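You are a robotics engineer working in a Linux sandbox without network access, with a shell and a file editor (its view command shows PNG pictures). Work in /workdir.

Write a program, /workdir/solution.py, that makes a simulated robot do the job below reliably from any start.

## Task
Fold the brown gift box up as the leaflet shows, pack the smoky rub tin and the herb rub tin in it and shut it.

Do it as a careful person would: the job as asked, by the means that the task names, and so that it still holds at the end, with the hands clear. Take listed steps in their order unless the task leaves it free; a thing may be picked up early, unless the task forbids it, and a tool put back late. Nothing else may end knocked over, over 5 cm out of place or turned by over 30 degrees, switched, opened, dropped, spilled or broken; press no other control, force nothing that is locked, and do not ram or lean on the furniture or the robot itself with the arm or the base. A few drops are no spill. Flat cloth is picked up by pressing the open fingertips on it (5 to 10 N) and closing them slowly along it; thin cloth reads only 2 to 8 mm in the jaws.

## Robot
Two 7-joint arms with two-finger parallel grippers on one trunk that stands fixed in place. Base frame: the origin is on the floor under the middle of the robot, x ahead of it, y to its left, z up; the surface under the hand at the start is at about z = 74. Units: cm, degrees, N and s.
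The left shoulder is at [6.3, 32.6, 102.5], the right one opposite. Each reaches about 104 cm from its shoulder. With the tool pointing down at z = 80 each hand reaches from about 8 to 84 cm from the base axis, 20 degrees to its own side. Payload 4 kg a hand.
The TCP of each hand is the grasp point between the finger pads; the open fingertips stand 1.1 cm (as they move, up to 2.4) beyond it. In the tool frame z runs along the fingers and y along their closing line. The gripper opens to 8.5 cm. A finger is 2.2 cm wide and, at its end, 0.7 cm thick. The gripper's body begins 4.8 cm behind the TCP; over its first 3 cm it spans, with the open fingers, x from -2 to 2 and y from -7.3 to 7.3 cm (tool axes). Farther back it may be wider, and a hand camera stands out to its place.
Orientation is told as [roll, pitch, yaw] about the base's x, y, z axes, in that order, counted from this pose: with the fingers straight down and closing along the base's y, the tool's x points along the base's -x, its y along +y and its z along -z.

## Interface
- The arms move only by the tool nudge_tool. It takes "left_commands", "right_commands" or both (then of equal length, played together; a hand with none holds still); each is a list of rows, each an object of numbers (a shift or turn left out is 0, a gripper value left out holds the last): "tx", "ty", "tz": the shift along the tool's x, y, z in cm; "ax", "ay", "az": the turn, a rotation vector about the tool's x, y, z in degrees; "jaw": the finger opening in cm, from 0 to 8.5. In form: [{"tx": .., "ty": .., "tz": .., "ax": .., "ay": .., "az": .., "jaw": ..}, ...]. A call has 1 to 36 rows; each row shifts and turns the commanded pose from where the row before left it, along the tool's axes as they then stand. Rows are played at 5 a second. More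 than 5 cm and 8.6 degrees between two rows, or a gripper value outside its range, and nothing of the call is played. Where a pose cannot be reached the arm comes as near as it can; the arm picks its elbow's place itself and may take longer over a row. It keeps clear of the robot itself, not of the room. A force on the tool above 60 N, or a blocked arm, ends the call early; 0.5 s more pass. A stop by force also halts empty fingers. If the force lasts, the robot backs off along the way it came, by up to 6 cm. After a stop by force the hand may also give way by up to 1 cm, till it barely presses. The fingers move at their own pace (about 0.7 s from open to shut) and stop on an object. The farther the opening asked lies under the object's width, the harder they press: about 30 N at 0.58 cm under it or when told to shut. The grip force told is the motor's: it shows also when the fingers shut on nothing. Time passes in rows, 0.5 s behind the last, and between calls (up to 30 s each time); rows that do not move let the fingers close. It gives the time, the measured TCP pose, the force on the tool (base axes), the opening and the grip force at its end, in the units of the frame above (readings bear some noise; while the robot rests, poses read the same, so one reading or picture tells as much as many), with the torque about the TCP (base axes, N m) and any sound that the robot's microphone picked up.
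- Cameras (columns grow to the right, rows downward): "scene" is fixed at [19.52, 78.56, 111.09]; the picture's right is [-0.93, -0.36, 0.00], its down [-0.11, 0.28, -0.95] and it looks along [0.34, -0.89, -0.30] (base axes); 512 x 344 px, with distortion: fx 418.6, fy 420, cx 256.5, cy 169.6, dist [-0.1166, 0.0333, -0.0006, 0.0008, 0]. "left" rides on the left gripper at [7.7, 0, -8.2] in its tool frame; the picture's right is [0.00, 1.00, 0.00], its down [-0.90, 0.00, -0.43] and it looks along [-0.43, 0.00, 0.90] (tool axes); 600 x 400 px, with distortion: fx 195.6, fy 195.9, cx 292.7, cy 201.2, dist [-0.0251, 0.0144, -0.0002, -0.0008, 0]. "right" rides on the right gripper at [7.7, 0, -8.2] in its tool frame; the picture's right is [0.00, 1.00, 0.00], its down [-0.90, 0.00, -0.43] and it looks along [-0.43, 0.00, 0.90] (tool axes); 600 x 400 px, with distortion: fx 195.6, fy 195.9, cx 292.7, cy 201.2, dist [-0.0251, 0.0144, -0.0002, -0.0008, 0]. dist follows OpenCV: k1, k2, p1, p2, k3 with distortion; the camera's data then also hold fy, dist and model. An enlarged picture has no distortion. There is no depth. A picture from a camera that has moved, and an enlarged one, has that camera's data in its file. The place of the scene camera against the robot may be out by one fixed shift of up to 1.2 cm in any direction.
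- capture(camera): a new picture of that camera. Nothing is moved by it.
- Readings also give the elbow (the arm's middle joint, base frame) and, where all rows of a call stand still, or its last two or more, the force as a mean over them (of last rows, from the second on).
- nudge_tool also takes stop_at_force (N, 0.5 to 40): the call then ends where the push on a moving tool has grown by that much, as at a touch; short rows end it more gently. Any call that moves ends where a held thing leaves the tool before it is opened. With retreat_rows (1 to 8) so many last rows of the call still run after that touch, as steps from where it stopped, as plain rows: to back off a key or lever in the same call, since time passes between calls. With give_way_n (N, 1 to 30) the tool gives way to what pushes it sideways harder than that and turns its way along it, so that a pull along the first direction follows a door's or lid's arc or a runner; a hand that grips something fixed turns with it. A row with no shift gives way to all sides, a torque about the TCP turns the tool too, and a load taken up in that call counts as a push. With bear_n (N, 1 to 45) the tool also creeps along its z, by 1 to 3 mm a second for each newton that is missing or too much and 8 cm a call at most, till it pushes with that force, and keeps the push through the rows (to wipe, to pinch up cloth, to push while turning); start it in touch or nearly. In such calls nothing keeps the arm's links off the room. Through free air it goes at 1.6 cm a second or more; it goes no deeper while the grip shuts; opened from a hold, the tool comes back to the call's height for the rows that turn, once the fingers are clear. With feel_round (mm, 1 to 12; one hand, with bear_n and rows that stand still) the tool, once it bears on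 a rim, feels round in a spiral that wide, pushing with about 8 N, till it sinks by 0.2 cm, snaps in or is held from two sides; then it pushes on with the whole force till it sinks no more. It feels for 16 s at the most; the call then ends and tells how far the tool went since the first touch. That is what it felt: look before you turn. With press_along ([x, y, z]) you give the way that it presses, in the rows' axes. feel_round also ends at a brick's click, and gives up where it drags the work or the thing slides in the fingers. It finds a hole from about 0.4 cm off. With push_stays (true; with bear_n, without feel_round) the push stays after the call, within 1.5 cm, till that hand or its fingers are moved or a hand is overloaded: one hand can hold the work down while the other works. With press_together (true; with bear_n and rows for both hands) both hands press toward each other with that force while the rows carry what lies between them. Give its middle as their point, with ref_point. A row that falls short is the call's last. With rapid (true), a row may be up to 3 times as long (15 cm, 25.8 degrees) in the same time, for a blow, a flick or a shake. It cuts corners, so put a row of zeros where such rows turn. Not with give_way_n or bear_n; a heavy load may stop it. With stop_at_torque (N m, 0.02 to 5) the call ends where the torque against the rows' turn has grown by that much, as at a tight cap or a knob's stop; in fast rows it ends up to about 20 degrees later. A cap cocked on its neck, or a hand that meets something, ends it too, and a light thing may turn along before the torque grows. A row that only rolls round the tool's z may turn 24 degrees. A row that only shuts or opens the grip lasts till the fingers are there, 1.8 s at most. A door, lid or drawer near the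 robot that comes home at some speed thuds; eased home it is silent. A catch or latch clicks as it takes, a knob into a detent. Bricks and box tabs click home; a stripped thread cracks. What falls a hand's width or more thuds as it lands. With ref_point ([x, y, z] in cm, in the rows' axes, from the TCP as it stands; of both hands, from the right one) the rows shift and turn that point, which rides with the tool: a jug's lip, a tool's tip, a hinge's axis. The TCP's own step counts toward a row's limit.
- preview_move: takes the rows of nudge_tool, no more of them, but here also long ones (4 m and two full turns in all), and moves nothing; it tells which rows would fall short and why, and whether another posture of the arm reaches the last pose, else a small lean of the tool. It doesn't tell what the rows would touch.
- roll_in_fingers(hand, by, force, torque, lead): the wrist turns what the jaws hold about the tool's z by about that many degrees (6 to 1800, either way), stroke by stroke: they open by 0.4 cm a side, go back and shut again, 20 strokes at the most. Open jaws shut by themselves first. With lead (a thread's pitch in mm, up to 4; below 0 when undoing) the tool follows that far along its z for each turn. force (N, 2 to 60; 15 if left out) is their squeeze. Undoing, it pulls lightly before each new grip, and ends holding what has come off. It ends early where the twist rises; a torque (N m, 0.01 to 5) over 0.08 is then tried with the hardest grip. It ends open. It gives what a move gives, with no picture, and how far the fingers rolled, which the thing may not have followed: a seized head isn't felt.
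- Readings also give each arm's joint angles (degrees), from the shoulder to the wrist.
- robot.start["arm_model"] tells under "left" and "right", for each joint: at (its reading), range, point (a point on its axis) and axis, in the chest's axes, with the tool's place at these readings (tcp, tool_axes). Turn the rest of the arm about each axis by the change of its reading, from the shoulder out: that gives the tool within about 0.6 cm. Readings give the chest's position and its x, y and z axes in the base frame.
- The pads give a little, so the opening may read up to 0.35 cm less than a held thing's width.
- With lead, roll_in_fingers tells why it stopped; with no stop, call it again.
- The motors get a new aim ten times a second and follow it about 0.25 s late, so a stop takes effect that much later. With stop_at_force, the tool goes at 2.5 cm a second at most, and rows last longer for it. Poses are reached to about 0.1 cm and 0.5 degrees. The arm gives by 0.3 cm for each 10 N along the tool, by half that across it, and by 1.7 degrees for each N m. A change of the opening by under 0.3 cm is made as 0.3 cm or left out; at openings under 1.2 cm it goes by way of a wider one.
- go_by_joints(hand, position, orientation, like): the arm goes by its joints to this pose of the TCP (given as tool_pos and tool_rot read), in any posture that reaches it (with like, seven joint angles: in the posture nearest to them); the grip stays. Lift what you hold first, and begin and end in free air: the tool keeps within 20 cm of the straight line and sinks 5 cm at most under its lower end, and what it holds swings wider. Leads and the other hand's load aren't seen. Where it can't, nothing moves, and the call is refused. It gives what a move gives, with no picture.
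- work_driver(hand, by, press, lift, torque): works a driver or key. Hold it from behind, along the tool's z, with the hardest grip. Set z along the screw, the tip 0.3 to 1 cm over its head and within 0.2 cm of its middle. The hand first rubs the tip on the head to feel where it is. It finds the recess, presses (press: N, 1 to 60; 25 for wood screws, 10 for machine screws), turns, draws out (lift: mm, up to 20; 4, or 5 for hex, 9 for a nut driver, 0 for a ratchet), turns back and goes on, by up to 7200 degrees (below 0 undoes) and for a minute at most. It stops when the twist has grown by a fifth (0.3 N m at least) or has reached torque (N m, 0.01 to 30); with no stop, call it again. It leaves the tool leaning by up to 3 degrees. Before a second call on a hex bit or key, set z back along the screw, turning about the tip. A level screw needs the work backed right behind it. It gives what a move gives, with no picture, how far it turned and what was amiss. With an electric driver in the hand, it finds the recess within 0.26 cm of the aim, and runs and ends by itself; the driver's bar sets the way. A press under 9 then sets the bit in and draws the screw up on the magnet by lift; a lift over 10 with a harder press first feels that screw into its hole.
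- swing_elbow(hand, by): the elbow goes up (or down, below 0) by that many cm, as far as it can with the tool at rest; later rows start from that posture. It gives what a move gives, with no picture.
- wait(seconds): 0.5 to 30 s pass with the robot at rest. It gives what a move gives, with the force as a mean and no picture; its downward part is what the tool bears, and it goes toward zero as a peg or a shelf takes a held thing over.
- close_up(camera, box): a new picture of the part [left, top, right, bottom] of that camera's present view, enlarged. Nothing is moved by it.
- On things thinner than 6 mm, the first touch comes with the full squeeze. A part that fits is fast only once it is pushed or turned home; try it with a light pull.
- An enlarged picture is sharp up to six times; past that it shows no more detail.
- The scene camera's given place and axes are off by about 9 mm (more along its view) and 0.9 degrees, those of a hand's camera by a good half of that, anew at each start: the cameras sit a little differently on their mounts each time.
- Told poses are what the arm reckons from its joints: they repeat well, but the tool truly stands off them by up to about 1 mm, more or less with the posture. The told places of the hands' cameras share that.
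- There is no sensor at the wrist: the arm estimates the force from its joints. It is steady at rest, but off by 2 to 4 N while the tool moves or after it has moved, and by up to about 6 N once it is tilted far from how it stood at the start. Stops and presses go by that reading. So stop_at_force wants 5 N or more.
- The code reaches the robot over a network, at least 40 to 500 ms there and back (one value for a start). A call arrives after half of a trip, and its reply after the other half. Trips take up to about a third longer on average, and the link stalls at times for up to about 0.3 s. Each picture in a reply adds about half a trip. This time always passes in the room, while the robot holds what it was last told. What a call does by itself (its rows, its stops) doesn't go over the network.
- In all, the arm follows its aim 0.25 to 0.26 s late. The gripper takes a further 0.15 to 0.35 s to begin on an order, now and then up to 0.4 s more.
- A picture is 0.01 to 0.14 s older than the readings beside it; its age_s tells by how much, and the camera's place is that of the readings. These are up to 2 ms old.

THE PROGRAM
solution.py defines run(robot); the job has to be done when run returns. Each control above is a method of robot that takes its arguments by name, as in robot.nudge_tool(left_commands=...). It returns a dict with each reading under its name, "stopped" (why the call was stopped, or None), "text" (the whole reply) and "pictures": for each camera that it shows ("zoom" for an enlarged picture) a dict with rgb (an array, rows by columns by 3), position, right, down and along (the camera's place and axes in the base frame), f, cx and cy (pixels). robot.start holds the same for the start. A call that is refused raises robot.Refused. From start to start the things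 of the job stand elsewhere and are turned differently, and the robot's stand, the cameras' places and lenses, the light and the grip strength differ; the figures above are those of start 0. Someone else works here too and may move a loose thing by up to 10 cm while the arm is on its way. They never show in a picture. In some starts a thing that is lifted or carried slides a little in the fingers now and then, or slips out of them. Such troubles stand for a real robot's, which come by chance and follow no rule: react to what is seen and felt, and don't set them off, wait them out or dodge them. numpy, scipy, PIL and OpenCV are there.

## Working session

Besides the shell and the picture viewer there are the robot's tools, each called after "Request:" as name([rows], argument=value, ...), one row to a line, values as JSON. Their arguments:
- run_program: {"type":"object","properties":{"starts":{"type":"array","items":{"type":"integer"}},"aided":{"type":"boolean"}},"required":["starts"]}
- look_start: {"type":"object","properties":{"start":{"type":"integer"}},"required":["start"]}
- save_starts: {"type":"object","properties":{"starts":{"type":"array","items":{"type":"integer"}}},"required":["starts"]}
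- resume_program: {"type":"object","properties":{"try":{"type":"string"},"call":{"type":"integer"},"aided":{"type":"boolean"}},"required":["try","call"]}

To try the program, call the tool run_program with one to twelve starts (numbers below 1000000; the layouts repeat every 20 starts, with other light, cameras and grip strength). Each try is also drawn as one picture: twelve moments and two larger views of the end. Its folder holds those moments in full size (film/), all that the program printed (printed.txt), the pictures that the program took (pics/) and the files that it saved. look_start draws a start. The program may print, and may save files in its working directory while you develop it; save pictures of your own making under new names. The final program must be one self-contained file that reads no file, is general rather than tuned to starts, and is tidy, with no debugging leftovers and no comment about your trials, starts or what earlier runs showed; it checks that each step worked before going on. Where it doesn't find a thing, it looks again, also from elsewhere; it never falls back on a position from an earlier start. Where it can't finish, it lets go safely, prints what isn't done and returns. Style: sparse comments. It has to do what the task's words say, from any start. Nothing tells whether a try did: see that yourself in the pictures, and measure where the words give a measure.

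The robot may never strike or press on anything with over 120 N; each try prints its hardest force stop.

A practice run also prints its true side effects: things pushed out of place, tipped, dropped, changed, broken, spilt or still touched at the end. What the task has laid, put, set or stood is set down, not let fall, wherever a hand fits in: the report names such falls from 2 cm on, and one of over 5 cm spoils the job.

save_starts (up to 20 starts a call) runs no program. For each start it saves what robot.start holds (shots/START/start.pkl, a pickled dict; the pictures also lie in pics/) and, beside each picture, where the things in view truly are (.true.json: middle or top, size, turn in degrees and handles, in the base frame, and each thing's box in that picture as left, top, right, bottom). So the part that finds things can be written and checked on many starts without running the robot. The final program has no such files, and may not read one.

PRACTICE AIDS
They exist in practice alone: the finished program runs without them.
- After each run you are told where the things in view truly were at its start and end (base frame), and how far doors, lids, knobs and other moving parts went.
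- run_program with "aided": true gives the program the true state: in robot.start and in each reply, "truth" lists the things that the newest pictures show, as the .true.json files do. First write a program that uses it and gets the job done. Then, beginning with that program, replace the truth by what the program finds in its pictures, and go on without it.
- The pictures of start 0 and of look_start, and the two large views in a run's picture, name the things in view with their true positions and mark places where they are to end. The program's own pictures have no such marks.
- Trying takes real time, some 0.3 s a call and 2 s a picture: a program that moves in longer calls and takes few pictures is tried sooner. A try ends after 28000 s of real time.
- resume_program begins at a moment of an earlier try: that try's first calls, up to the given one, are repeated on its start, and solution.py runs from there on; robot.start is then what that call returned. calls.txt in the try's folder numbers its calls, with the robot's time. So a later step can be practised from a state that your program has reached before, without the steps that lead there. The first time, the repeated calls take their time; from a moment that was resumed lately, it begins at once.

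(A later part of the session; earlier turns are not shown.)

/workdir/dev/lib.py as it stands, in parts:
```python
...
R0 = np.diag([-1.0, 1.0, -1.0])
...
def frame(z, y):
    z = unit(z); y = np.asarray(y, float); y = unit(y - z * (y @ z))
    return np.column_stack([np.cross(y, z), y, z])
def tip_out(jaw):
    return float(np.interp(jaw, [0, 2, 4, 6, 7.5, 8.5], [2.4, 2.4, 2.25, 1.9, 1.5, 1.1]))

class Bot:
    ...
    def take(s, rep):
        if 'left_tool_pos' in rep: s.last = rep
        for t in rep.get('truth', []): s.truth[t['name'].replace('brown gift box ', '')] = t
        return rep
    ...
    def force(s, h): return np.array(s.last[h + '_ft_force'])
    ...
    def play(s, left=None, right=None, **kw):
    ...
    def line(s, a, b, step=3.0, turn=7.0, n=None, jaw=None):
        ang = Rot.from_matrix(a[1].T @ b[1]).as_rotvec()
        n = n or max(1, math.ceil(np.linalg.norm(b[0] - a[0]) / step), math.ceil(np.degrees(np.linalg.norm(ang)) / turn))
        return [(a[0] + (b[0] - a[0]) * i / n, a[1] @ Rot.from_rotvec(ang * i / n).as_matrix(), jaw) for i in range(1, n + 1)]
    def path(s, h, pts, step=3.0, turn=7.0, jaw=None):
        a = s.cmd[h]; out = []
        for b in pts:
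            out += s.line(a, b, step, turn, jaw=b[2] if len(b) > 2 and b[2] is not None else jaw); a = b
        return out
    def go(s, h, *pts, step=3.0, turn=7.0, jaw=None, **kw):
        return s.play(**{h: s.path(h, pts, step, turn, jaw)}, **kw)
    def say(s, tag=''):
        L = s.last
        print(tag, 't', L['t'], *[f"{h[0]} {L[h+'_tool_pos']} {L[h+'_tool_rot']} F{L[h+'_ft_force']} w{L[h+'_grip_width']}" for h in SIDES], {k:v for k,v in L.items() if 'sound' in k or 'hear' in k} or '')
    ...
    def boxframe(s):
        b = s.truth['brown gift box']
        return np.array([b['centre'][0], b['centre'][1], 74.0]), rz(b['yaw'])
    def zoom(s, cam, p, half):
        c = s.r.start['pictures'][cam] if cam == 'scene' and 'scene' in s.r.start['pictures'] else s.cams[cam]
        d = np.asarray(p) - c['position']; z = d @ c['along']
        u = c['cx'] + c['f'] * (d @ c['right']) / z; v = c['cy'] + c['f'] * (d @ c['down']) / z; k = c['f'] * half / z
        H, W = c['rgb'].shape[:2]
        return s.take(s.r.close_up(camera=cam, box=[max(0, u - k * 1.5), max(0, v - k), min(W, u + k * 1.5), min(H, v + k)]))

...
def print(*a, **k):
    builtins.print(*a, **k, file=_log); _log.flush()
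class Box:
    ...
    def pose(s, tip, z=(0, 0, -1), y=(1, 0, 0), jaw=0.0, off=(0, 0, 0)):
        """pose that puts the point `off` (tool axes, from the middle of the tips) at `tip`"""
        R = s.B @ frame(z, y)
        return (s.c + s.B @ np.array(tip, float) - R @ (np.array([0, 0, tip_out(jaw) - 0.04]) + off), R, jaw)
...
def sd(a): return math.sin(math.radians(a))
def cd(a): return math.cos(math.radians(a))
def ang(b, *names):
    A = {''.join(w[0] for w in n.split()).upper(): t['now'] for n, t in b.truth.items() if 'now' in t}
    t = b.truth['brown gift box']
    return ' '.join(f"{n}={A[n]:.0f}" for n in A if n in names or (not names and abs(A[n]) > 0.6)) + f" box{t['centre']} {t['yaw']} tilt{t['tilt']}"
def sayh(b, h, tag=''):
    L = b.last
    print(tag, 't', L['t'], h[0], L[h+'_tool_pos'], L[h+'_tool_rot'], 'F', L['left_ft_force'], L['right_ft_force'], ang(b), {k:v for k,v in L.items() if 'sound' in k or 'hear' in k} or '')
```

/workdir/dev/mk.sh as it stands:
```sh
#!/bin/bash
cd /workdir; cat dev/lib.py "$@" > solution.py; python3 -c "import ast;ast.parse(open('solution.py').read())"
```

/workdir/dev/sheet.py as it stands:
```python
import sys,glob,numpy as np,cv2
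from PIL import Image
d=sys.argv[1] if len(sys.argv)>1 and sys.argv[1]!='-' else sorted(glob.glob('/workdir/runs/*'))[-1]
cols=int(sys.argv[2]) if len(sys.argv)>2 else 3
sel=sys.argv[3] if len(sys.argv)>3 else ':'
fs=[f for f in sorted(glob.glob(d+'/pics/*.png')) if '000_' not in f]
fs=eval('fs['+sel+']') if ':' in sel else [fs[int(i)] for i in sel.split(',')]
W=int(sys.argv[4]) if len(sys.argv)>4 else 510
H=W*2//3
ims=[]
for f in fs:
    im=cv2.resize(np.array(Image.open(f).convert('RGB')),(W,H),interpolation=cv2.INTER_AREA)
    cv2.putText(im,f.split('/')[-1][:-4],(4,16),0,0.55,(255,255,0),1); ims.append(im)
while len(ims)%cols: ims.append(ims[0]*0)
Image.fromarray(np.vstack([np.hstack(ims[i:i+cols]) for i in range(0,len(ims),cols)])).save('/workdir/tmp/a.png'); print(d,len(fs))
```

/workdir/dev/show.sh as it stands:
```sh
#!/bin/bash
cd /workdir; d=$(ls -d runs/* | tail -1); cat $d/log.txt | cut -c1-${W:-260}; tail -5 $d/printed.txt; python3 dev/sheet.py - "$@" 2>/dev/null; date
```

View /workdir/tmp/a.png

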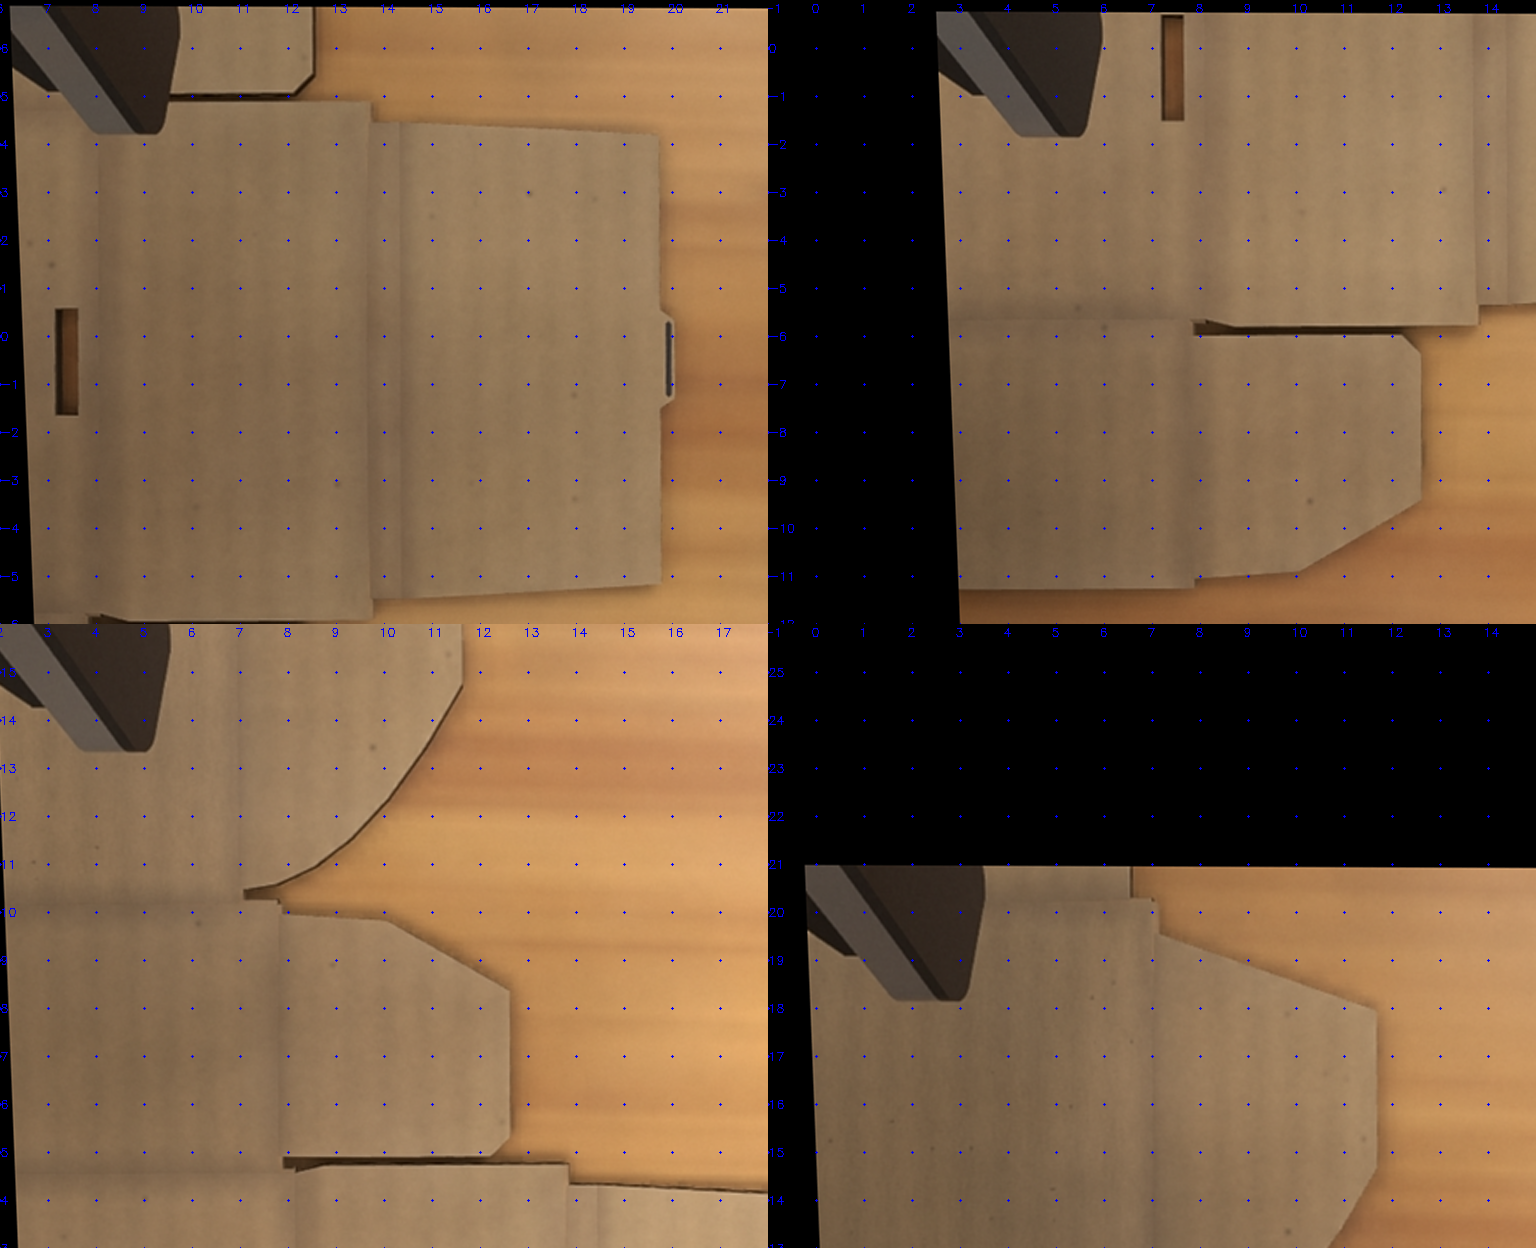

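```bash
cd /workdir
cat >> dev/lib.py <<'E'
UP=np.array([0,0,1.])
def pinch_roll(b,h,X,o,u,L,squeeze=1.0,press=1.2,top=45,flip=1):
    o=np.array([o[0],o[1],0.]); u=np.array([u[0],u[1],0.]); j=L+0.7
    def P(a,jaw,dz=0):
        R=X.B@frame(-UP*cd(a)+u*sd(a),(-u*cd(a)-UP*sd(a))*flip)
        piv=X.c+X.B@(o+u*(L+0.35-j-0.75)+UP*(0.3+dz))
        return (piv-R@np.array([0,flip*(jaw/2+0.75),tip_out(jaw)-.04]),R,jaw)
    w=j-.35-squeeze
    b.go(h,P(-3,j,8),P(-3,j,1))
    b.play(**{h:b.path(h,[P(-3,j,-press)],step=.4)+[P(-3,j,-press)]+[P(-3,x,-press) for x in np.linspace(j,w,3)[1:]]+[P(-3,w,-press)]*3+[P(t,w,-press) for t in np.linspace(-3,top,13)[1:]]}); sayh(b,h,'rolled')
    b.play(**{h:[P(top,j+1,-press)]*2}); b.go(h,P(top,j+1,3),P(0,j+1,9)); sayh(b,h,'off')
E
cat > dev/e4.py <<'E'
def run(robot):
    b = Bot(robot); t0=time.time()
    b.take(robot.capture(camera='right'))
    def test(name,o,u,L,holdat,hz,hy,flip,pf):
        pinch_roll(b,'right',Box(*b.boxframe()),o,u,L,flip=flip)
        X=Box(*b.boxframe()); o=np.array([o[0],o[1],0.15]); u=np.array([u[0],u[1],0.]); w=np.cross(UP,u)*pf
        if b.truth[name]['now']<12: return
        def A(t,tl,r=L*.72):
            p=o+r*(u*cd(t)+UP*sd(t))+.15*(u*sd(t)-UP*cd(t)); p[2]=max(p[2],1.5 if t<90 else -3)
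            z=-UP*cd(tl)-u*sd(tl); fr=frame(z,w); sg=np.sign(fr[:,0]@(-u*cd(tl)+UP*sd(tl)))
            return X.pose(p,z,w,off=(1.1*sg,0,0))
        hold=lambda z: X.pose((*holdat,z),hz,hy,jaw=8.5,off=(1.1*np.sign(frame(hz,hy)[2,0]*-1),0,0))
        b.go('right',(A(90,40,L+2)[0]+X.B@u*6,A(90,40)[1],0),A(10,40,L+1))
        b.play(left=b.path('left',[hold(10),hold(1.2)])+b.line(hold(1.2),hold(-.8),step=.4,jaw=8.5))
        b.play(right=b.path('right',[A(t,np.interp(t,[90,150],[40,0])) for t in np.linspace(20,150,14)],step=1)); sayh(b,'right','150')
        q=lambda z:(A(180,0)[0]+[0,0,z],A(180,0)[1],0)
        b.go('right',q(1.2),step=.4);sayh(b,'right','1.2')
        for z in (.6,0.1,-.5):
            b.go('right',q(z),step=.3);sayh(b,'right',z)
            if b.force('right')[2]>12: break
        def release():
            b.play(right=b.path('right',[A(t,np.interp(t,[90,150],[40,0])) for t in np.linspace(165,45,10)],step=1.5)); sayh(b,'right','back')
        release()
        if name=='front wall':
            b.play(right=b.path('right',[A(t,np.interp(t,[90,150],[40,0])) for t in np.linspace(60,160,8)]+[q(z)],step=1.5)); b.take(robot.wait(seconds=8)); sayh(b,'right','again')
            release()
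        b.play(left=b.path('left',[hold(12)]),right=b.path('right',[(b.cmd['right'][0]+[0,0,10],b.cmd['right'][1])]))
        b.go('left',(np.array([45,28,92.]),R0))
    test('right lid wing',(7.2,16.8),(1,0),4.5,(-2,15.5),(sd(35),0,-cd(35)),(0,1,0),-1,1)
    test('front wall',(3,-5.15),(0,-1),5.5,(0,2),(0,-sd(35),-cd(35)),(-1,0,0),1,-1)
    b.zoom('scene',b.boxframe()[0]+[0,0,4],13)
    print(time.time()-t0)
E
dev/mk.sh dev/e4.py
```

```text
(no output)
```

Request:
run_program(starts=[17], aided=true)

```text
start 17: the program crashed; ended at 50 s after 18 calls; force stops 0; side effects: gift is still touched; gift front is still touched; picture: runs/013_start17/film.png
truly, at the start (base frame, cm): brown gift box middle [43.9, 5.0, 74.1], turned -88.0 degrees; smoky rub tin middle [46.5, 32.0, 75.2], turned -59.0 degrees; brown gift box inside top [44.3, 5.0, 74.3], turned -88.0 degrees; herb rub tin middle [39.4, -22.8, 75.2], turned -53.0 degrees; brown gift box right inner wall middle [44.4, -12.2, 74.1], turned to -0.0 degrees (shut 90.0, open 0.0); brown gift box right wall top middle [44.3, -9.2, 74.1], turned to -0.0 degrees (shut 90.0, open 0.0); brown gift box right back ear middle [51.9, -5.0, 74.1], turned to 0.0 degrees (shut 90.0, open 0.0); brown gift box right outer wall middle [44.2, -6.1, 74.1], turned to -0.0 degrees (shut 90.0, open 0.0); brown gift box right lid wing middle [59.8, -3.7, 74.1], turned to 0.0 degrees (shut 90.0, open 0.0); brown gift box right front ear middle [36.4, -5.5, 74.1], turned to -0.0 degrees (shut 90.0, open 0.0); brown gift box back wall middle [51.8, 5.2, 74.1], turned to -0.0 degrees (shut 90.0, open 0.0); brown gift box left inner wall middle [43.3, 22.2, 74.1], turned to -0.0 degrees (shut 90.0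, open 0.0); brown gift box left wall top middle [43.4, 19.2, 74.1], turned to -0.0 degrees (shut 90.0, open 0.0); brown gift box lid middle [59.5, 5.5, 74.1], turned to -0.0 degrees (shut 90.0, open 0.0); brown gift box left outer wall middle [43.5, 16.1, 74.1], turned to -0.0 degrees (shut 90.0, open 0.0); brown gift box left back ear middle [51.3, 15.5, 74.1], turned to 0.0 degrees (shut 90.0, open 0.0)
truly, at the end (base frame, cm): brown gift box middle [43.7, 6.2, 74.2], turned -85.0 degrees; smoky rub tin middle [46.5, 32.0, 75.2], turned -59.0 degrees; brown gift box inside top [44.1, 6.3, 74.3], turned -85.0 degrees; herb rub tin middle [39.4, -22.8, 75.2], turned -53.0 degrees; brown gift box front wall middle [35.8, 5.6, 74.2], turned to 0.1 degrees (shut 90.0, open 0.0); brown gift box right front ear middle [36.8, -4.6, 74.2], turned to 0.2 degrees (shut 90.0, open 0.0); brown gift box right outer wall middle [44.6, -4.8, 74.2], turned to 0.2 degrees (shut 90.0, open 0.0); brown gift box right wall top middle [44.9, -7.9, 74.2], turned to -0.0 degrees (shut 90.0, open 0.0); brown gift box left front ear middle [35.1, 15.8, 74.2], turned to 0.2 degrees (shut 90.0, open 0.0); brown gift box right inner wall middle [45.1, -10.9, 74.2], turned to 0.0 degrees (shut 90.0, open 0.0); brown gift box back wall middle [51.6, 6.9, 74.2], turned to -0.0 degrees (shut 90.0, open 0.0); brown gift box right back ear middle [52.3, -3.3, 74.2], turned to 0.4 degrees (shut 90.0, open 0.0); brown gift box left outer wall middle [42.7, 17.3, 74.2], turned to 0.3 degrees (shut 90.0, open 0.0); brown gift box left wall top middle [42.5, 20.4, 74.2], turned to 0.0 degrees (shut 90.0, open 0.0); brown gift box left back ear middle [50.5, 17.1, 74.2], turned to 0.2 degrees (shut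 90.0, open 0.0); brown gift box left inner wall middle [42.2, 23.4, 74.2], turned to 0.0 degrees (shut 90.0, open 0.0)
truly, parts that move: brown gift box right inner wall turns from 90 (shut) to 0 (open) degrees: -0 at the start, -0 to -0 on the way, 0 at the end; brown gift box right wall top turns from 90 (shut) to 0 (open) degrees: -0 at the start, -0 to -0 on the way, -0 at the end; brown gift box right back ear turns from 90 (shut) to 0 (open) degrees: 0 at the start, 0 to 0.4 on the way, 0.4 at the end; brown gift box right outer wall turns from 90 (shut) to 0 (open) degrees: -0 at the start, -0 to 0.2 on the way, 0.2 at the end; brown gift box right lid wing turns from 90 (shut) to 0 (open) degrees: 0 at the start, 0 to 39.1 on the way, 8.9 at the end; brown gift box right front ear turns from 90 (shut) to 0 (open) degrees: -0 at the start, -0 to 0.2 on the way, 0.2 at the end; brown gift box back wall turns from 90 (shut) to 0 (open) degrees: -0 at the start, -0 to -0 on the way, -0 at the end; brown gift box left inner wall turns from 90 (shut) to 0 (open) degrees: -0 at the start, -0 to -0 on the way, 0 at the end
Traceback (most recent call last):
  File "solution.py", line 143, in run
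    test('front wall',(3,-5.15),(0,-1),5.5,(0,2),(0,-sd(35),-cd(35)),(-1,0,0),1,-1)
    ~~~~^^^^^^^^^^^^^^^^^^^^^^^^^^^^^^^^^^^^^^^^^^^^^^^^^^^^^^^^^^^^^^^^^^^^^^^^^^^
  File "solution.py", line 118, in test
    pinch_roll(b,'right',Box(*b.boxframe()),o,u,L,flip=flip)
    ~~~~~~~~~~^^^^^^^^^^^^^^^^^^^^^^^^^^^^^^^^^^^^^^^^^^^^^^
  File "solution.py", line 113, in pinch_roll
    b.play(**{h:[P(top,j+1,-press)]*2}); b.go(h,P(top,j+1,3),P(0,j+1,9)); sayh(b,h,'off')
    ~~~~~~^^^^^^^^^^^^^^^^^^^^^^^^^^^^^
  File "solution.py", line 46, in play
    rep = s.take(s.r.nudge_tool(**args, **kw)); s.n += 1
                 ~~~~~~~~~~~~~~^^^^^^^^^^^^^^
Refused: row 1 steps farther than a row can; nothing moved
```

```bash
cd /workdir; dev/show.sh 3
```

```text
rolled t 12.0 r [61.29, -1.39, 77.57] [36.0, 1.2, -177.8] F [-2.1, 0.3, -0.4] [3.3, -1.9, 10.8] RLW=39 box[44.1, 5.8, 74.2] -88.0 tilt0 
off t 16.2 r [60.94, -6.3, 84.4] [-9.0, 0.4, -178.1] F [-2.3, 0.4, -0.8] [0.1, -0.8, -0.5] RLW=14 box[43.8, 5.3, 74.2] -88.0 tilt0 
150 t 28.0 r [60.76, -0.72, 78.39] [0.3, 8.9, -87.9] F [-0.8, -0.4, 1.3] [-0.2, -0.2, -0.4] RLW=12 box[43.1, 6.0, 74.2] -85.0 tilt0 
1.2 t 29.1 r [60.66, -0.19, 78.12] [0.3, 8.9, -87.9] F [-0.8, -0.5, 1.2] [-0.5, -0.4, 0.0] RLW=12 box[43.1, 6.0, 74.2] -85.0 tilt0 
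0.6 t 30.3 r [60.72, -0.07, 77.47] [0.3, 8.9, -87.9] F [-1.0, -0.5, 1.0] [-1.4, 0.4, -1.7] RLW=12 box[43.1, 6.0, 74.2] -85.0 tilt0 
0.1 t 32.1 r [60.73, 0.07, 77.04] [0.3, 8.9, -88.0] F [-0.9, -0.5, 1.5] [-1.0, -0.2, 0.5] RLW=11 box[43.1, 6.0, 74.2] -85.0 tilt0 
-0.5 t 33.2 r [60.78, 0.11, 76.81] [0.4, 8.8, -88.0] F [-1.1, -0.6, 1.2] [-1.5, -1.3, 5.6]  box[43.1, 6.0, 74.2] -85.0 tilt0 
back t 36.7 r [60.96, -6.81, 76.6] [0.4, 48.7, -87.9] F [-0.5, -0.6, 0.9] [1.2, 1.8, 0.8] RLW=9 box[43.1, 6.0, 74.2] -86.0 tilt0 
STOPPED stopped in row 18 (right hand): the held thing left the tool; the comm
rolled t 49.8 r [37.07, 2.12, 76.99] [-15.4, 9.0, -85.9] F [-0.6, 1.0, 0.2] [-0.5, -0.4, 1.6] RLW=9 box[43.7, 6.2, 74.2] -85.0 tilt0 
           ~~~~~~~~~~~~^^
Refused: row 1 steps farther than a row can; nothing moved
/workdir/runs/013_start17 1
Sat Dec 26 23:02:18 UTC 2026
```

```bash
cd /workdir; tail -4 runs/011_start17/calls.txt; cat > dev/e4.py <<'E'
def run(robot):
    b = Bot(robot); t0=time.time()
    b.take(robot.capture(camera='right')); b.say(ang(b))
    X=Box(*b.boxframe())
    R=lambda y,z,t=0: X.pose((2.6,y,z),(0,sd(t),-cd(t)),(-1,0,0),off=(-1.1,0,0))
    r=4.0
    A=lambda t:R(-5.15-r*cd(t)-.15*sd(t),.15+r*sd(t)-.15*cd(t),np.interp(t,[90,160],[40,12]))
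    b.play(right=b.path('right',[A(40)],step=1)+[A(40)]*2); sayh(b,'right','free')
    b.play(right=b.path('right',[A(t) for t in np.linspace(60,135,8)],step=1)); sayh(b,'right',135)
    for a in (145,155,165,175,180,185):
        b.go('right',A(a),step=.3); sayh(b,'right',a)
        if b.force('right')[2]>12: break
    b.zoom('scene',X.c+[0,0,4],11)
    b.play(right=b.path('right',[A(t) for t in np.linspace(a,45,10)],step=1)+[A(45)]*2); sayh(b,'right','free')
    b.play(right=b.path('right',[A(t) for t in np.linspace(60,a,10)],step=1)); b.take(robot.wait(seconds=10)); sayh(b,'right','again')
    b.play(right=b.path('right',[A(t) for t in np.linspace(a,45,10)],step=1)+[A(45)]*2); sayh(b,'right','free')
    # the ear, pushed round by a finger
    th=b.truth['front wall']['now']; X=Box(*b.boxframe())
    E=lambda t,r=3.4: X.pose((8+(r*cd(t)+.9*sd(t)),-5.15-3.5*cd(th)+r*sd(t)-.9*cd(t),3.0),(0,0,-1),(-sd(t),cd(t),0))
    b.go('right',R(-10,9,0),(E(-20)[0]+[0,0,6],E(-20)[1],0),E(-20)); sayh(b,'right','ear')
    for a in (90,130,150,165,175):
        b.play(right=b.path('right',[E(t) for t in np.linspace(-20 if a==90 else a-15,a,10 if a==90 else 3)])); sayh(b,'right',a)
        if b.last['stopped']: break
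    b.zoom('scene',X.c+[0,0,4],11)
    b.play(right=b.path('right',[E(t) for t in np.linspace(a,20,10)])); sayh(b,'right','free')
    print(time.time()-t0)
E
sed -i 's/(-sd(t),cd(t),0))/(-cd(t*.5),-sd(t*.5),0))/; s/+.9\*sd(t))/+1.2*sd(t))/; s/-.9\*cd(t),3.0/-1.2*cd(t),3.0/' dev/e4.py; dev/mk.sh dev/e4.py
```

```text
31 68.9 s nudge_tool
32 71.5 s nudge_tool
33 82.2 s wait
34 82.3 s close_up
```

Request:
resume_program(try="runs/011_start17", call=32, aided=true)

```text
start 17: the program crashed; ended at 80 s after 6 calls; force stops 0; side effects: gift is still touched; gift front is still touched; picture: runs/014_start17/film.png
truly, at the start (base frame, cm): brown gift box middle [43.9, 5.0, 74.1], turned -88.0 degrees; smoky rub tin middle [46.5, 32.0, 75.2], turned -59.0 degrees; brown gift box inside top [44.3, 5.0, 74.3], turned -88.0 degrees; herb rub tin middle [39.4, -22.8, 75.2], turned -53.0 degrees; brown gift box right inner wall middle [44.4, -12.2, 74.1], turned to -0.0 degrees (shut 90.0, open 0.0); brown gift box right wall top middle [44.3, -9.2, 74.1], turned to -0.0 degrees (shut 90.0, open 0.0); brown gift box right back ear middle [51.9, -5.0, 74.1], turned to 0.0 degrees (shut 90.0, open 0.0); brown gift box right outer wall middle [44.2, -6.1, 74.1], turned to -0.0 degrees (shut 90.0, open 0.0); brown gift box right lid wing middle [59.8, -3.7, 74.1], turned to 0.0 degrees (shut 90.0, open 0.0); brown gift box right front ear middle [36.4, -5.5, 74.1], turned to -0.0 degrees (shut 90.0, open 0.0); brown gift box back wall middle [51.8, 5.2, 74.1], turned to -0.0 degrees (shut 90.0, open 0.0); brown gift box left inner wall middle [43.3, 22.2, 74.1], turned to -0.0 degrees (shut 90.0, open 0.0); brown gift box left wall top middle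 [43.4, 19.2, 74.1], turned to -0.0 degrees (shut 90.0, open 0.0); brown gift box lid middle [59.5, 5.5, 74.1], turned to -0.0 degrees (shut 90.0, open 0.0); brown gift box left outer wall middle [43.5, 16.1, 74.1], turned to -0.0 degrees (shut 90.0, open 0.0); brown gift box left back ear middle [51.3, 15.5, 74.1], turned to 0.0 degrees (shut 90.0, open 0.0)
truly, at the end (base frame, cm): brown gift box middle [44.6, 4.7, 74.1], turned -89.0 degrees; smoky rub tin middle [46.5, 32.0, 75.2], turned -59.0 degrees; brown gift box inside top [45.0, 4.7, 74.3], turned -89.0 degrees; herb rub tin middle [39.4, -22.8, 75.2], turned -53.0 degrees; brown gift box front wall middle [41.8, 4.7, 75.5], turned to 150.8 degrees (shut 90.0, open 0.0); brown gift box back wall middle [52.5, 4.9, 74.1], turned to 0.0 degrees (shut 90.0, open 0.0); brown gift box right front ear middle [41.2, -5.0, 76.7], turned to -40.6 degrees (shut 90.0, open 0.0); brown gift box right outer wall middle [44.8, -6.4, 74.2], turned to 0.1 degrees (shut 90.0, open 0.0); brown gift box left outer wall middle [44.4, 15.8, 74.2], turned to 0.1 degrees (shut 90.0, open 0.0); brown gift box left front ear middle [40.8, 14.4, 76.7], turned to -40.6 degrees (shut 90.0, open 0.0); brown gift box left back ear middle [52.1, 15.1, 74.2], turned to 0.4 degrees (shut 90.0, open 0.0); brown gift box right back ear middle [52.5, -5.3, 74.2], turned to 0.2 degrees (shut 90.0, open 0.0); brown gift box right wall top middle [44.9, -9.4, 74.2], turned to -0.0 degrees (shut 90.0, open 0.0); brown gift box lid middle [60.2, 5.0, 74.2], turned to -0.0 degrees (shut 90.0, open 0.0); brown gift box left wall top middle [44.3, 18.9, 74.2], turned to -0.1 degrees (shut 90.0, open 0.0); brown gift box right inner wall middle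 [44.9, -12.4, 74.2], turned to -0.0 degrees (shut 90.0, open 0.0)
truly, parts that move: brown gift box right inner wall turns from 90 (shut) to 0 (open) degrees: -0 at the start, -0 to -0 on the way, -0 at the end; brown gift box right wall top turns from 90 (shut) to 0 (open) degrees: -0 at the start, -0.1 to -0 on the way, -0 at the end; brown gift box right back ear turns from 90 (shut) to 0 (open) degrees: 0 at the start, 0 to 0.2 on the way, 0.2 at the end; brown gift box right outer wall turns from 90 (shut) to 0 (open) degrees: -0 at the start, -0 to 1 on the way, 0.1 at the end; brown gift box right lid wing turns from 90 (shut) to 0 (open) degrees: 0 at the start, 0 to 0 on the way, 0 at the end; brown gift box right front ear turns from 90 (shut) to 0 (open) degrees: -0 at the start, -40.6 to 1 on the way, -40.6 at the end; brown gift box back wall turns from 90 (shut) to 0 (open) degrees: -0 at the start, -0.1 to -0 on the way, 0 at the end; brown gift box left inner wall turns from 90 (shut) to 0 (open) degrees: -0 at the start, -0.1 to -0 on the way, -0.1 at the end
Traceback (most recent call last):
  File "solution.py", line 126, in run
    b.zoom('scene',X.c+[0,0,4],11)
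    ~~~~~~^^^^^^^^^^^^^^^^^^^^^^^^
  File "solution.py", line 77, in zoom
    c = s.r.start['pictures'][cam] if cam == 'scene' and 'scene' in s.r.start['pictures'] else s.cams[cam]
                                                                                               ^^^^^^
AttributeError: 'Bot' object has no attribute 'cams'
```

```bash
cd /workdir; dev/show.sh 3
```

```text
FW=73 box[44.5, 4.7, 74.1] -89.0 tilt0 t 71.5 l [47.14, 4.83, 75.69] [0.1, 34.7, 0.8] F[-7.4, 4.0, 27.0] w8.56 r [35.82, 1.98, 78.87] [0.1, -40.1, 0.8] F[-1.4, 0.1, -0.5] w0.0 
free t 73.5 r [33.87, 1.98, 77.69] [0.1, -40.1, 0.8] F [-7.1, 4.0, 27.0] [-2.0, -0.4, -2.1] FW=70 box[44.5, 4.7, 74.1] -89.0 tilt0 
135 t 75.9 r [40.11, 2.1, 78.99] [-0.2, -21.9, 1.2] F [-7.3, 3.9, 26.9] [-4.2, -1.3, 0.3] FW=132 box[44.6, 4.7, 74.1] -89.0 tilt0 
145 t 77.2 r [40.54, 2.1, 78.83] [0.1, -18.0, 1.1] F [-6.7, 3.6, 26.5] [-5.9, -2.4, 5.6] FW=138 RFE=-6 LFE=-6 box[44.6, 4.7, 74.1] -89.0 tilt0 
155 t 78.4 r [40.96, 2.11, 78.62] [-0.2, -14.2, 1.3] F [-6.5, 3.7, 26.6] [-10.5, -2.7, 10.7] FW=144 RFE=-19 LFE=-19 box[44.6, 4.7, 74.1] -89.0 tilt0 
165 t 79.7 r [41.28, 2.16, 78.31] [-0.2, -12.3, 0.9] F [-6.2, 3.5, 26.3] [-10.2, -4.7, 16.9] FW=150 RFE=-39 LFE=-39 box[44.6, 4.7, 74.1] -89.0 tilt0 
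    ~~~~~~^^^^^^^^^^^^^^^^^^^^^^^^
  File "solution.py", line 77, in zoom
    c = s.r.start['pictures'][cam] if cam == 'scene' and 'scene' in s.r.start['pictures'] else s.cams[cam]
                                                                                               ^^^^^^
AttributeError: 'Bot' object has no attribute 'cams'
/workdir/runs/014_start17 1
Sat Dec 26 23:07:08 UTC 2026
```

```bash
cd /workdir
python3 - <<'E'
s=open('/workdir/dev/lib.py').read()
s=s.replace("c = s.r.start['pictures'][cam] if cam == 'scene' and 'scene' in s.r.start['pictures'] else s.cams[cam]","c = s.r.start['pictures'].get(cam) or s.r.capture(camera=cam)['pictures'][cam]")
open('/workdir/dev/lib.py','w').write(s)
E
cat > dev/e4.py <<'E'
def run(robot):
    b = Bot(robot); t0=time.time()
    b.take(robot.capture(camera='right')); b.say(ang(b))
    b.cmd['left']=(b.cmd['left'][0]-[0,0,1.2],b.cmd['left'][1])
    X=Box(*b.boxframe()); th=70
    up=np.array([0,-cd(th),sd(th)]); n=np.array([0,sd(th),cd(th)]); ex=np.array([1.,0,0]); o=np.array([8,-5.15,.15])
    def E(a,c,h=2.2,jaw=7):   # pad of the inner finger at a along the wall, c in front of it
        return X.pose(o+ex*a+n*c+up*h,-up,n,jaw=jaw,off=(0,jaw/2,0))
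    p,R=b.cmd['right']
    b.go('right',(p+[-4,0,0],R),(p+[-4,-6,8],R),E(3.6,-2.2,9,6),E(3.6,-2.2,2.2,6)); sayh(b,'right','ear')
    b.go('right',E(3.6,1.5,2.2,6),E(2,3.0,2.2,6),E(.5,3.2,2.2,6),E(-1.2,3.2,2.2,6),step=1); sayh(b,'right','a')
    b.go('right',E(-3,2.8,2.2,5),step=1); sayh(b,'right','b')
    for w in (2.5,1.6,1.0,.5,0):
        b.play(right=b.path('right',[E(-3,w-.15,2.2,w)],step=.5)+[E(-3,w-.15,2.2,w)]*3); sayh(b,'right',w); print(b.last['right_grip_width'],b.last['right_grasp_force'])
    b.zoom('scene',X.c+X.B@[6,-6,3],7)
    b.play(right=[E(-3,0,2.2,3)]*2)
    b.go('right',E(-3,4,2.2,6),E(-3,4,9,6),step=1); sayh(b,'right','free')
    b.zoom('scene',X.c+X.B@[6,-6,3],7)
    print(time.time()-t0)
E
dev/mk.sh dev/e4.py
```

```text
(no output)
```

Request:
resume_program(try="runs/011_start17", call=32, aided=true)

```text
start 17: the program ran to its end; ended at 94 s after 15 calls; force stops 0; side effects: gift is still touched; picture: runs/015_start17/film.png
truly, at the start (base frame, cm): brown gift box middle [43.9, 5.0, 74.1], turned -88.0 degrees; smoky rub tin middle [46.5, 32.0, 75.2], turned -59.0 degrees; brown gift box inside top [44.3, 5.0, 74.3], turned -88.0 degrees; herb rub tin middle [39.4, -22.8, 75.2], turned -53.0 degrees; brown gift box right inner wall middle [44.4, -12.2, 74.1], turned to -0.0 degrees (shut 90.0, open 0.0); brown gift box right wall top middle [44.3, -9.2, 74.1], turned to -0.0 degrees (shut 90.0, open 0.0); brown gift box right back ear middle [51.9, -5.0, 74.1], turned to 0.0 degrees (shut 90.0, open 0.0); brown gift box right outer wall middle [44.2, -6.1, 74.1], turned to -0.0 degrees (shut 90.0, open 0.0); brown gift box right lid wing middle [59.8, -3.7, 74.1], turned to 0.0 degrees (shut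 90.0, open 0.0); brown gift box right front ear middle [36.4, -5.5, 74.1], turned to -0.0 degrees (shut 90.0, open 0.0); brown gift box back wall middle [51.8, 5.2, 74.1], turned to -0.0 degrees (shut 90.0, open 0.0); brown gift box left inner wall middle [43.3, 22.2, 74.1], turned to -0.0 degrees (shut 90.0, open 0.0); brown gift box left wall top middle [43.4, 19.2, 74.1], turned to -0.0 degrees (shut 90.0, open 0.0); brown gift box lid middle [59.5, 5.5, 74.1], turned to -0.0 degrees (shut 90.0, open 0.0); brown gift box left outer wall middle [43.5, 16.1, 74.1], turned to -0.0 degrees (shut 90.0, open 0.0); brown gift box left back ear middle [51.3, 15.5, 74.1], turned to 0.0 degrees (shut 90.0, open 0.0)
truly, at the end (base frame, cm): brown gift box middle [44.5, 4.7, 74.1], turned -89.0 degrees; smoky rub tin middle [46.5, 32.0, 75.2], turned -59.0 degrees; brown gift box inside top [44.9, 4.7, 74.3], turned -89.0 degrees; herb rub tin middle [39.4, -22.8, 75.2], turned -53.0 degrees; brown gift box back wall middle [52.4, 4.8, 74.1], turned to 0.0 degrees (shut 90.0, open 0.0); brown gift box right front ear middle [39.7, -2.9, 77.6], turned to 101.1 degrees (shut 90.0, open 0.0); brown gift box front wall middle [37.8, 4.6, 76.3], turned to 54.1 degrees (shut 90.0, open 0.0); brown gift box left outer wall middle [44.4, 15.8, 74.2], turned to 0.1 degrees (shut 90.0, open 0.0); brown gift box right outer wall middle [44.6, -6.4, 74.2], turned to 0.1 degrees (shut 90.0, open 0.0); brown gift box left back ear middle [52.1, 15.0, 74.2], turned to 0.4 degrees (shut 90.0, open 0.0); brown gift box right back ear middle [52.4, -5.4, 74.2], turned to 0.2 degrees (shut 90.0, open 0.0); brown gift box lid middle [60.1, 4.9, 74.2], turned to -0.0 degrees (shut 90.0,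 open 0.0); brown gift box left front ear middle [37.7, 14.9, 76.3], turned to -0.1 degrees (shut 90.0, open 0.0); brown gift box left wall top middle [44.3, 18.9, 74.2], turned to -0.1 degrees (shut 90.0, open 0.0); brown gift box right wall top middle [44.7, -9.5, 74.2], turned to -0.1 degrees (shut 90.0, open 0.0); brown gift box left lid wing middle [60.1, 14.1, 74.2], turned to 0.1 degrees (shut 90.0, open 0.0)
truly, parts that move: brown gift box right inner wall turns from 90 (shut) to 0 (open) degrees: -0 at the start, -0 to -0 on the way, -0 at the end; brown gift box right wall top turns from 90 (shut) to 0 (open) degrees: -0 at the start, -0.1 to -0 on the way, -0.1 at the end; brown gift box right back ear turns from 90 (shut) to 0 (open) degrees: 0 at the start, 0 to 0.2 on the way, 0.2 at the end; brown gift box right outer wall turns from 90 (shut) to 0 (open) degrees: -0 at the start, -0 to 0.1 on the way, 0.1 at the end; brown gift box right lid wing turns from 90 (shut) to 0 (open) degrees: 0 at the start, 0 to 0.1 on the way, 0.1 at the end; brown gift box right front ear turns from 90 (shut) to 0 (open) degrees: -0 at the start, -0.1 to 172 on the way, 101.1 at the end; brown gift box back wall turns from 90 (shut) to 0 (open) degrees: -0 at the start, -0 to -0 on the way, 0 at the end; brown gift box left inner wall turns from 90 (shut) to 0 (open) degrees: -0 at the start, -0 to -0 on the way, -0 at the end
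```

```bash
cd /workdir; dev/show.sh 2 -3::2 700
```

```text
FW=73 box[44.5, 4.7, 74.1] -89.0 tilt0 t 71.5 l [47.14, 4.83, 75.69] [0.1, 34.7, 0.8] F[-7.4, 4.0, 27.0] w8.56 r [35.82, 1.98, 78.87] [0.1, -40.1, 0.8] F[-1.4, 0.1, -0.5] w0.0 
ear t 77.0 r [32.86, -7.06, 76.48] [19.2, 0.2, -89.0] F [-6.9, 3.9, 26.8] [-3.6, -0.4, 1.3] FW=70 box[44.6, 4.7, 74.1] -89.0 tilt0 
a t 79.9 r [38.2, -2.22, 78.02] [19.9, 0.2, -89.1] F [-7.0, 3.6, 26.8] [-1.3, -0.4, 0.0] FW=72 RFE=129 box[44.6, 4.7, 74.1] -89.0 tilt0 
b t 81.5 r [38.17, -0.34, 78.27] [20.0, 0.2, -89.1] F [-6.7, 3.7, 26.9] [-0.2, -0.1, -0.5] FW=66 RFE=145 box[44.6, 4.7, 74.1] -89.0 tilt0 
2.5 t 83.1 r [38.84, -0.39, 78.72] [20.1, 0.2, -89.1] F [-6.8, 3.4, 26.8] [-2.0, -0.5, -1.3] FW=68 RFE=152 box[44.6, 4.7, 74.1] -89.0 tilt0 
2.52 0.9
1.6 t 84.6 r [38.37, -0.37, 78.68] [20.1, 0.2, -89.1] F [-6.7, 3.6, 26.7] [-2.2, 0.2, -1.0] FW=68 RFE=163 box[44.6, 4.7, 74.1] -89.0 tilt0 
1.64 0.4
1.0 t 86.2 r [38.2, -0.36, 78.57] [19.9, 0.0, -89.2] F [-6.7, 3.6, 26.9] [0.8, 1.4, -1.6] FW=70 RFE=172 box[44.6, 4.7, 74.1] -89.0 tilt0 
0.88 6.2
0.5 t 87.6 r [38.15, -0.41, 78.55] [20.5, 0.1, -89.2] F [-6.8, 3.4, 26.9] [4.2, 1.5, -1.7] FW=69 RFE=172 box[44.6, 4.7, 74.1] -89.0 tilt0 
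0.88 26.8
0 t 89.1 r [38.12, -0.43, 78.53] [20.7, 0.3, -89.4] F [-6.9, 3.2, 26.9] [6.5, 2.2, -0.6] FW=69 RFE=172 box[44.6, 4.7, 74.1] -89.0 tilt0 
0.88 26.7
free t 93.8 r [36.57, -0.46, 84.67] [20.0, 0.0, -89.0] F [-6.9, 3.4, 27.3] [-0.7, 0.0, -1.7] FW=54 RFE=101 box[44.5, 4.7, 74.1] -89.0 tilt0 
55.969709634780884
/workdir/runs/015_start17 2
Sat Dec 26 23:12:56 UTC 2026
```

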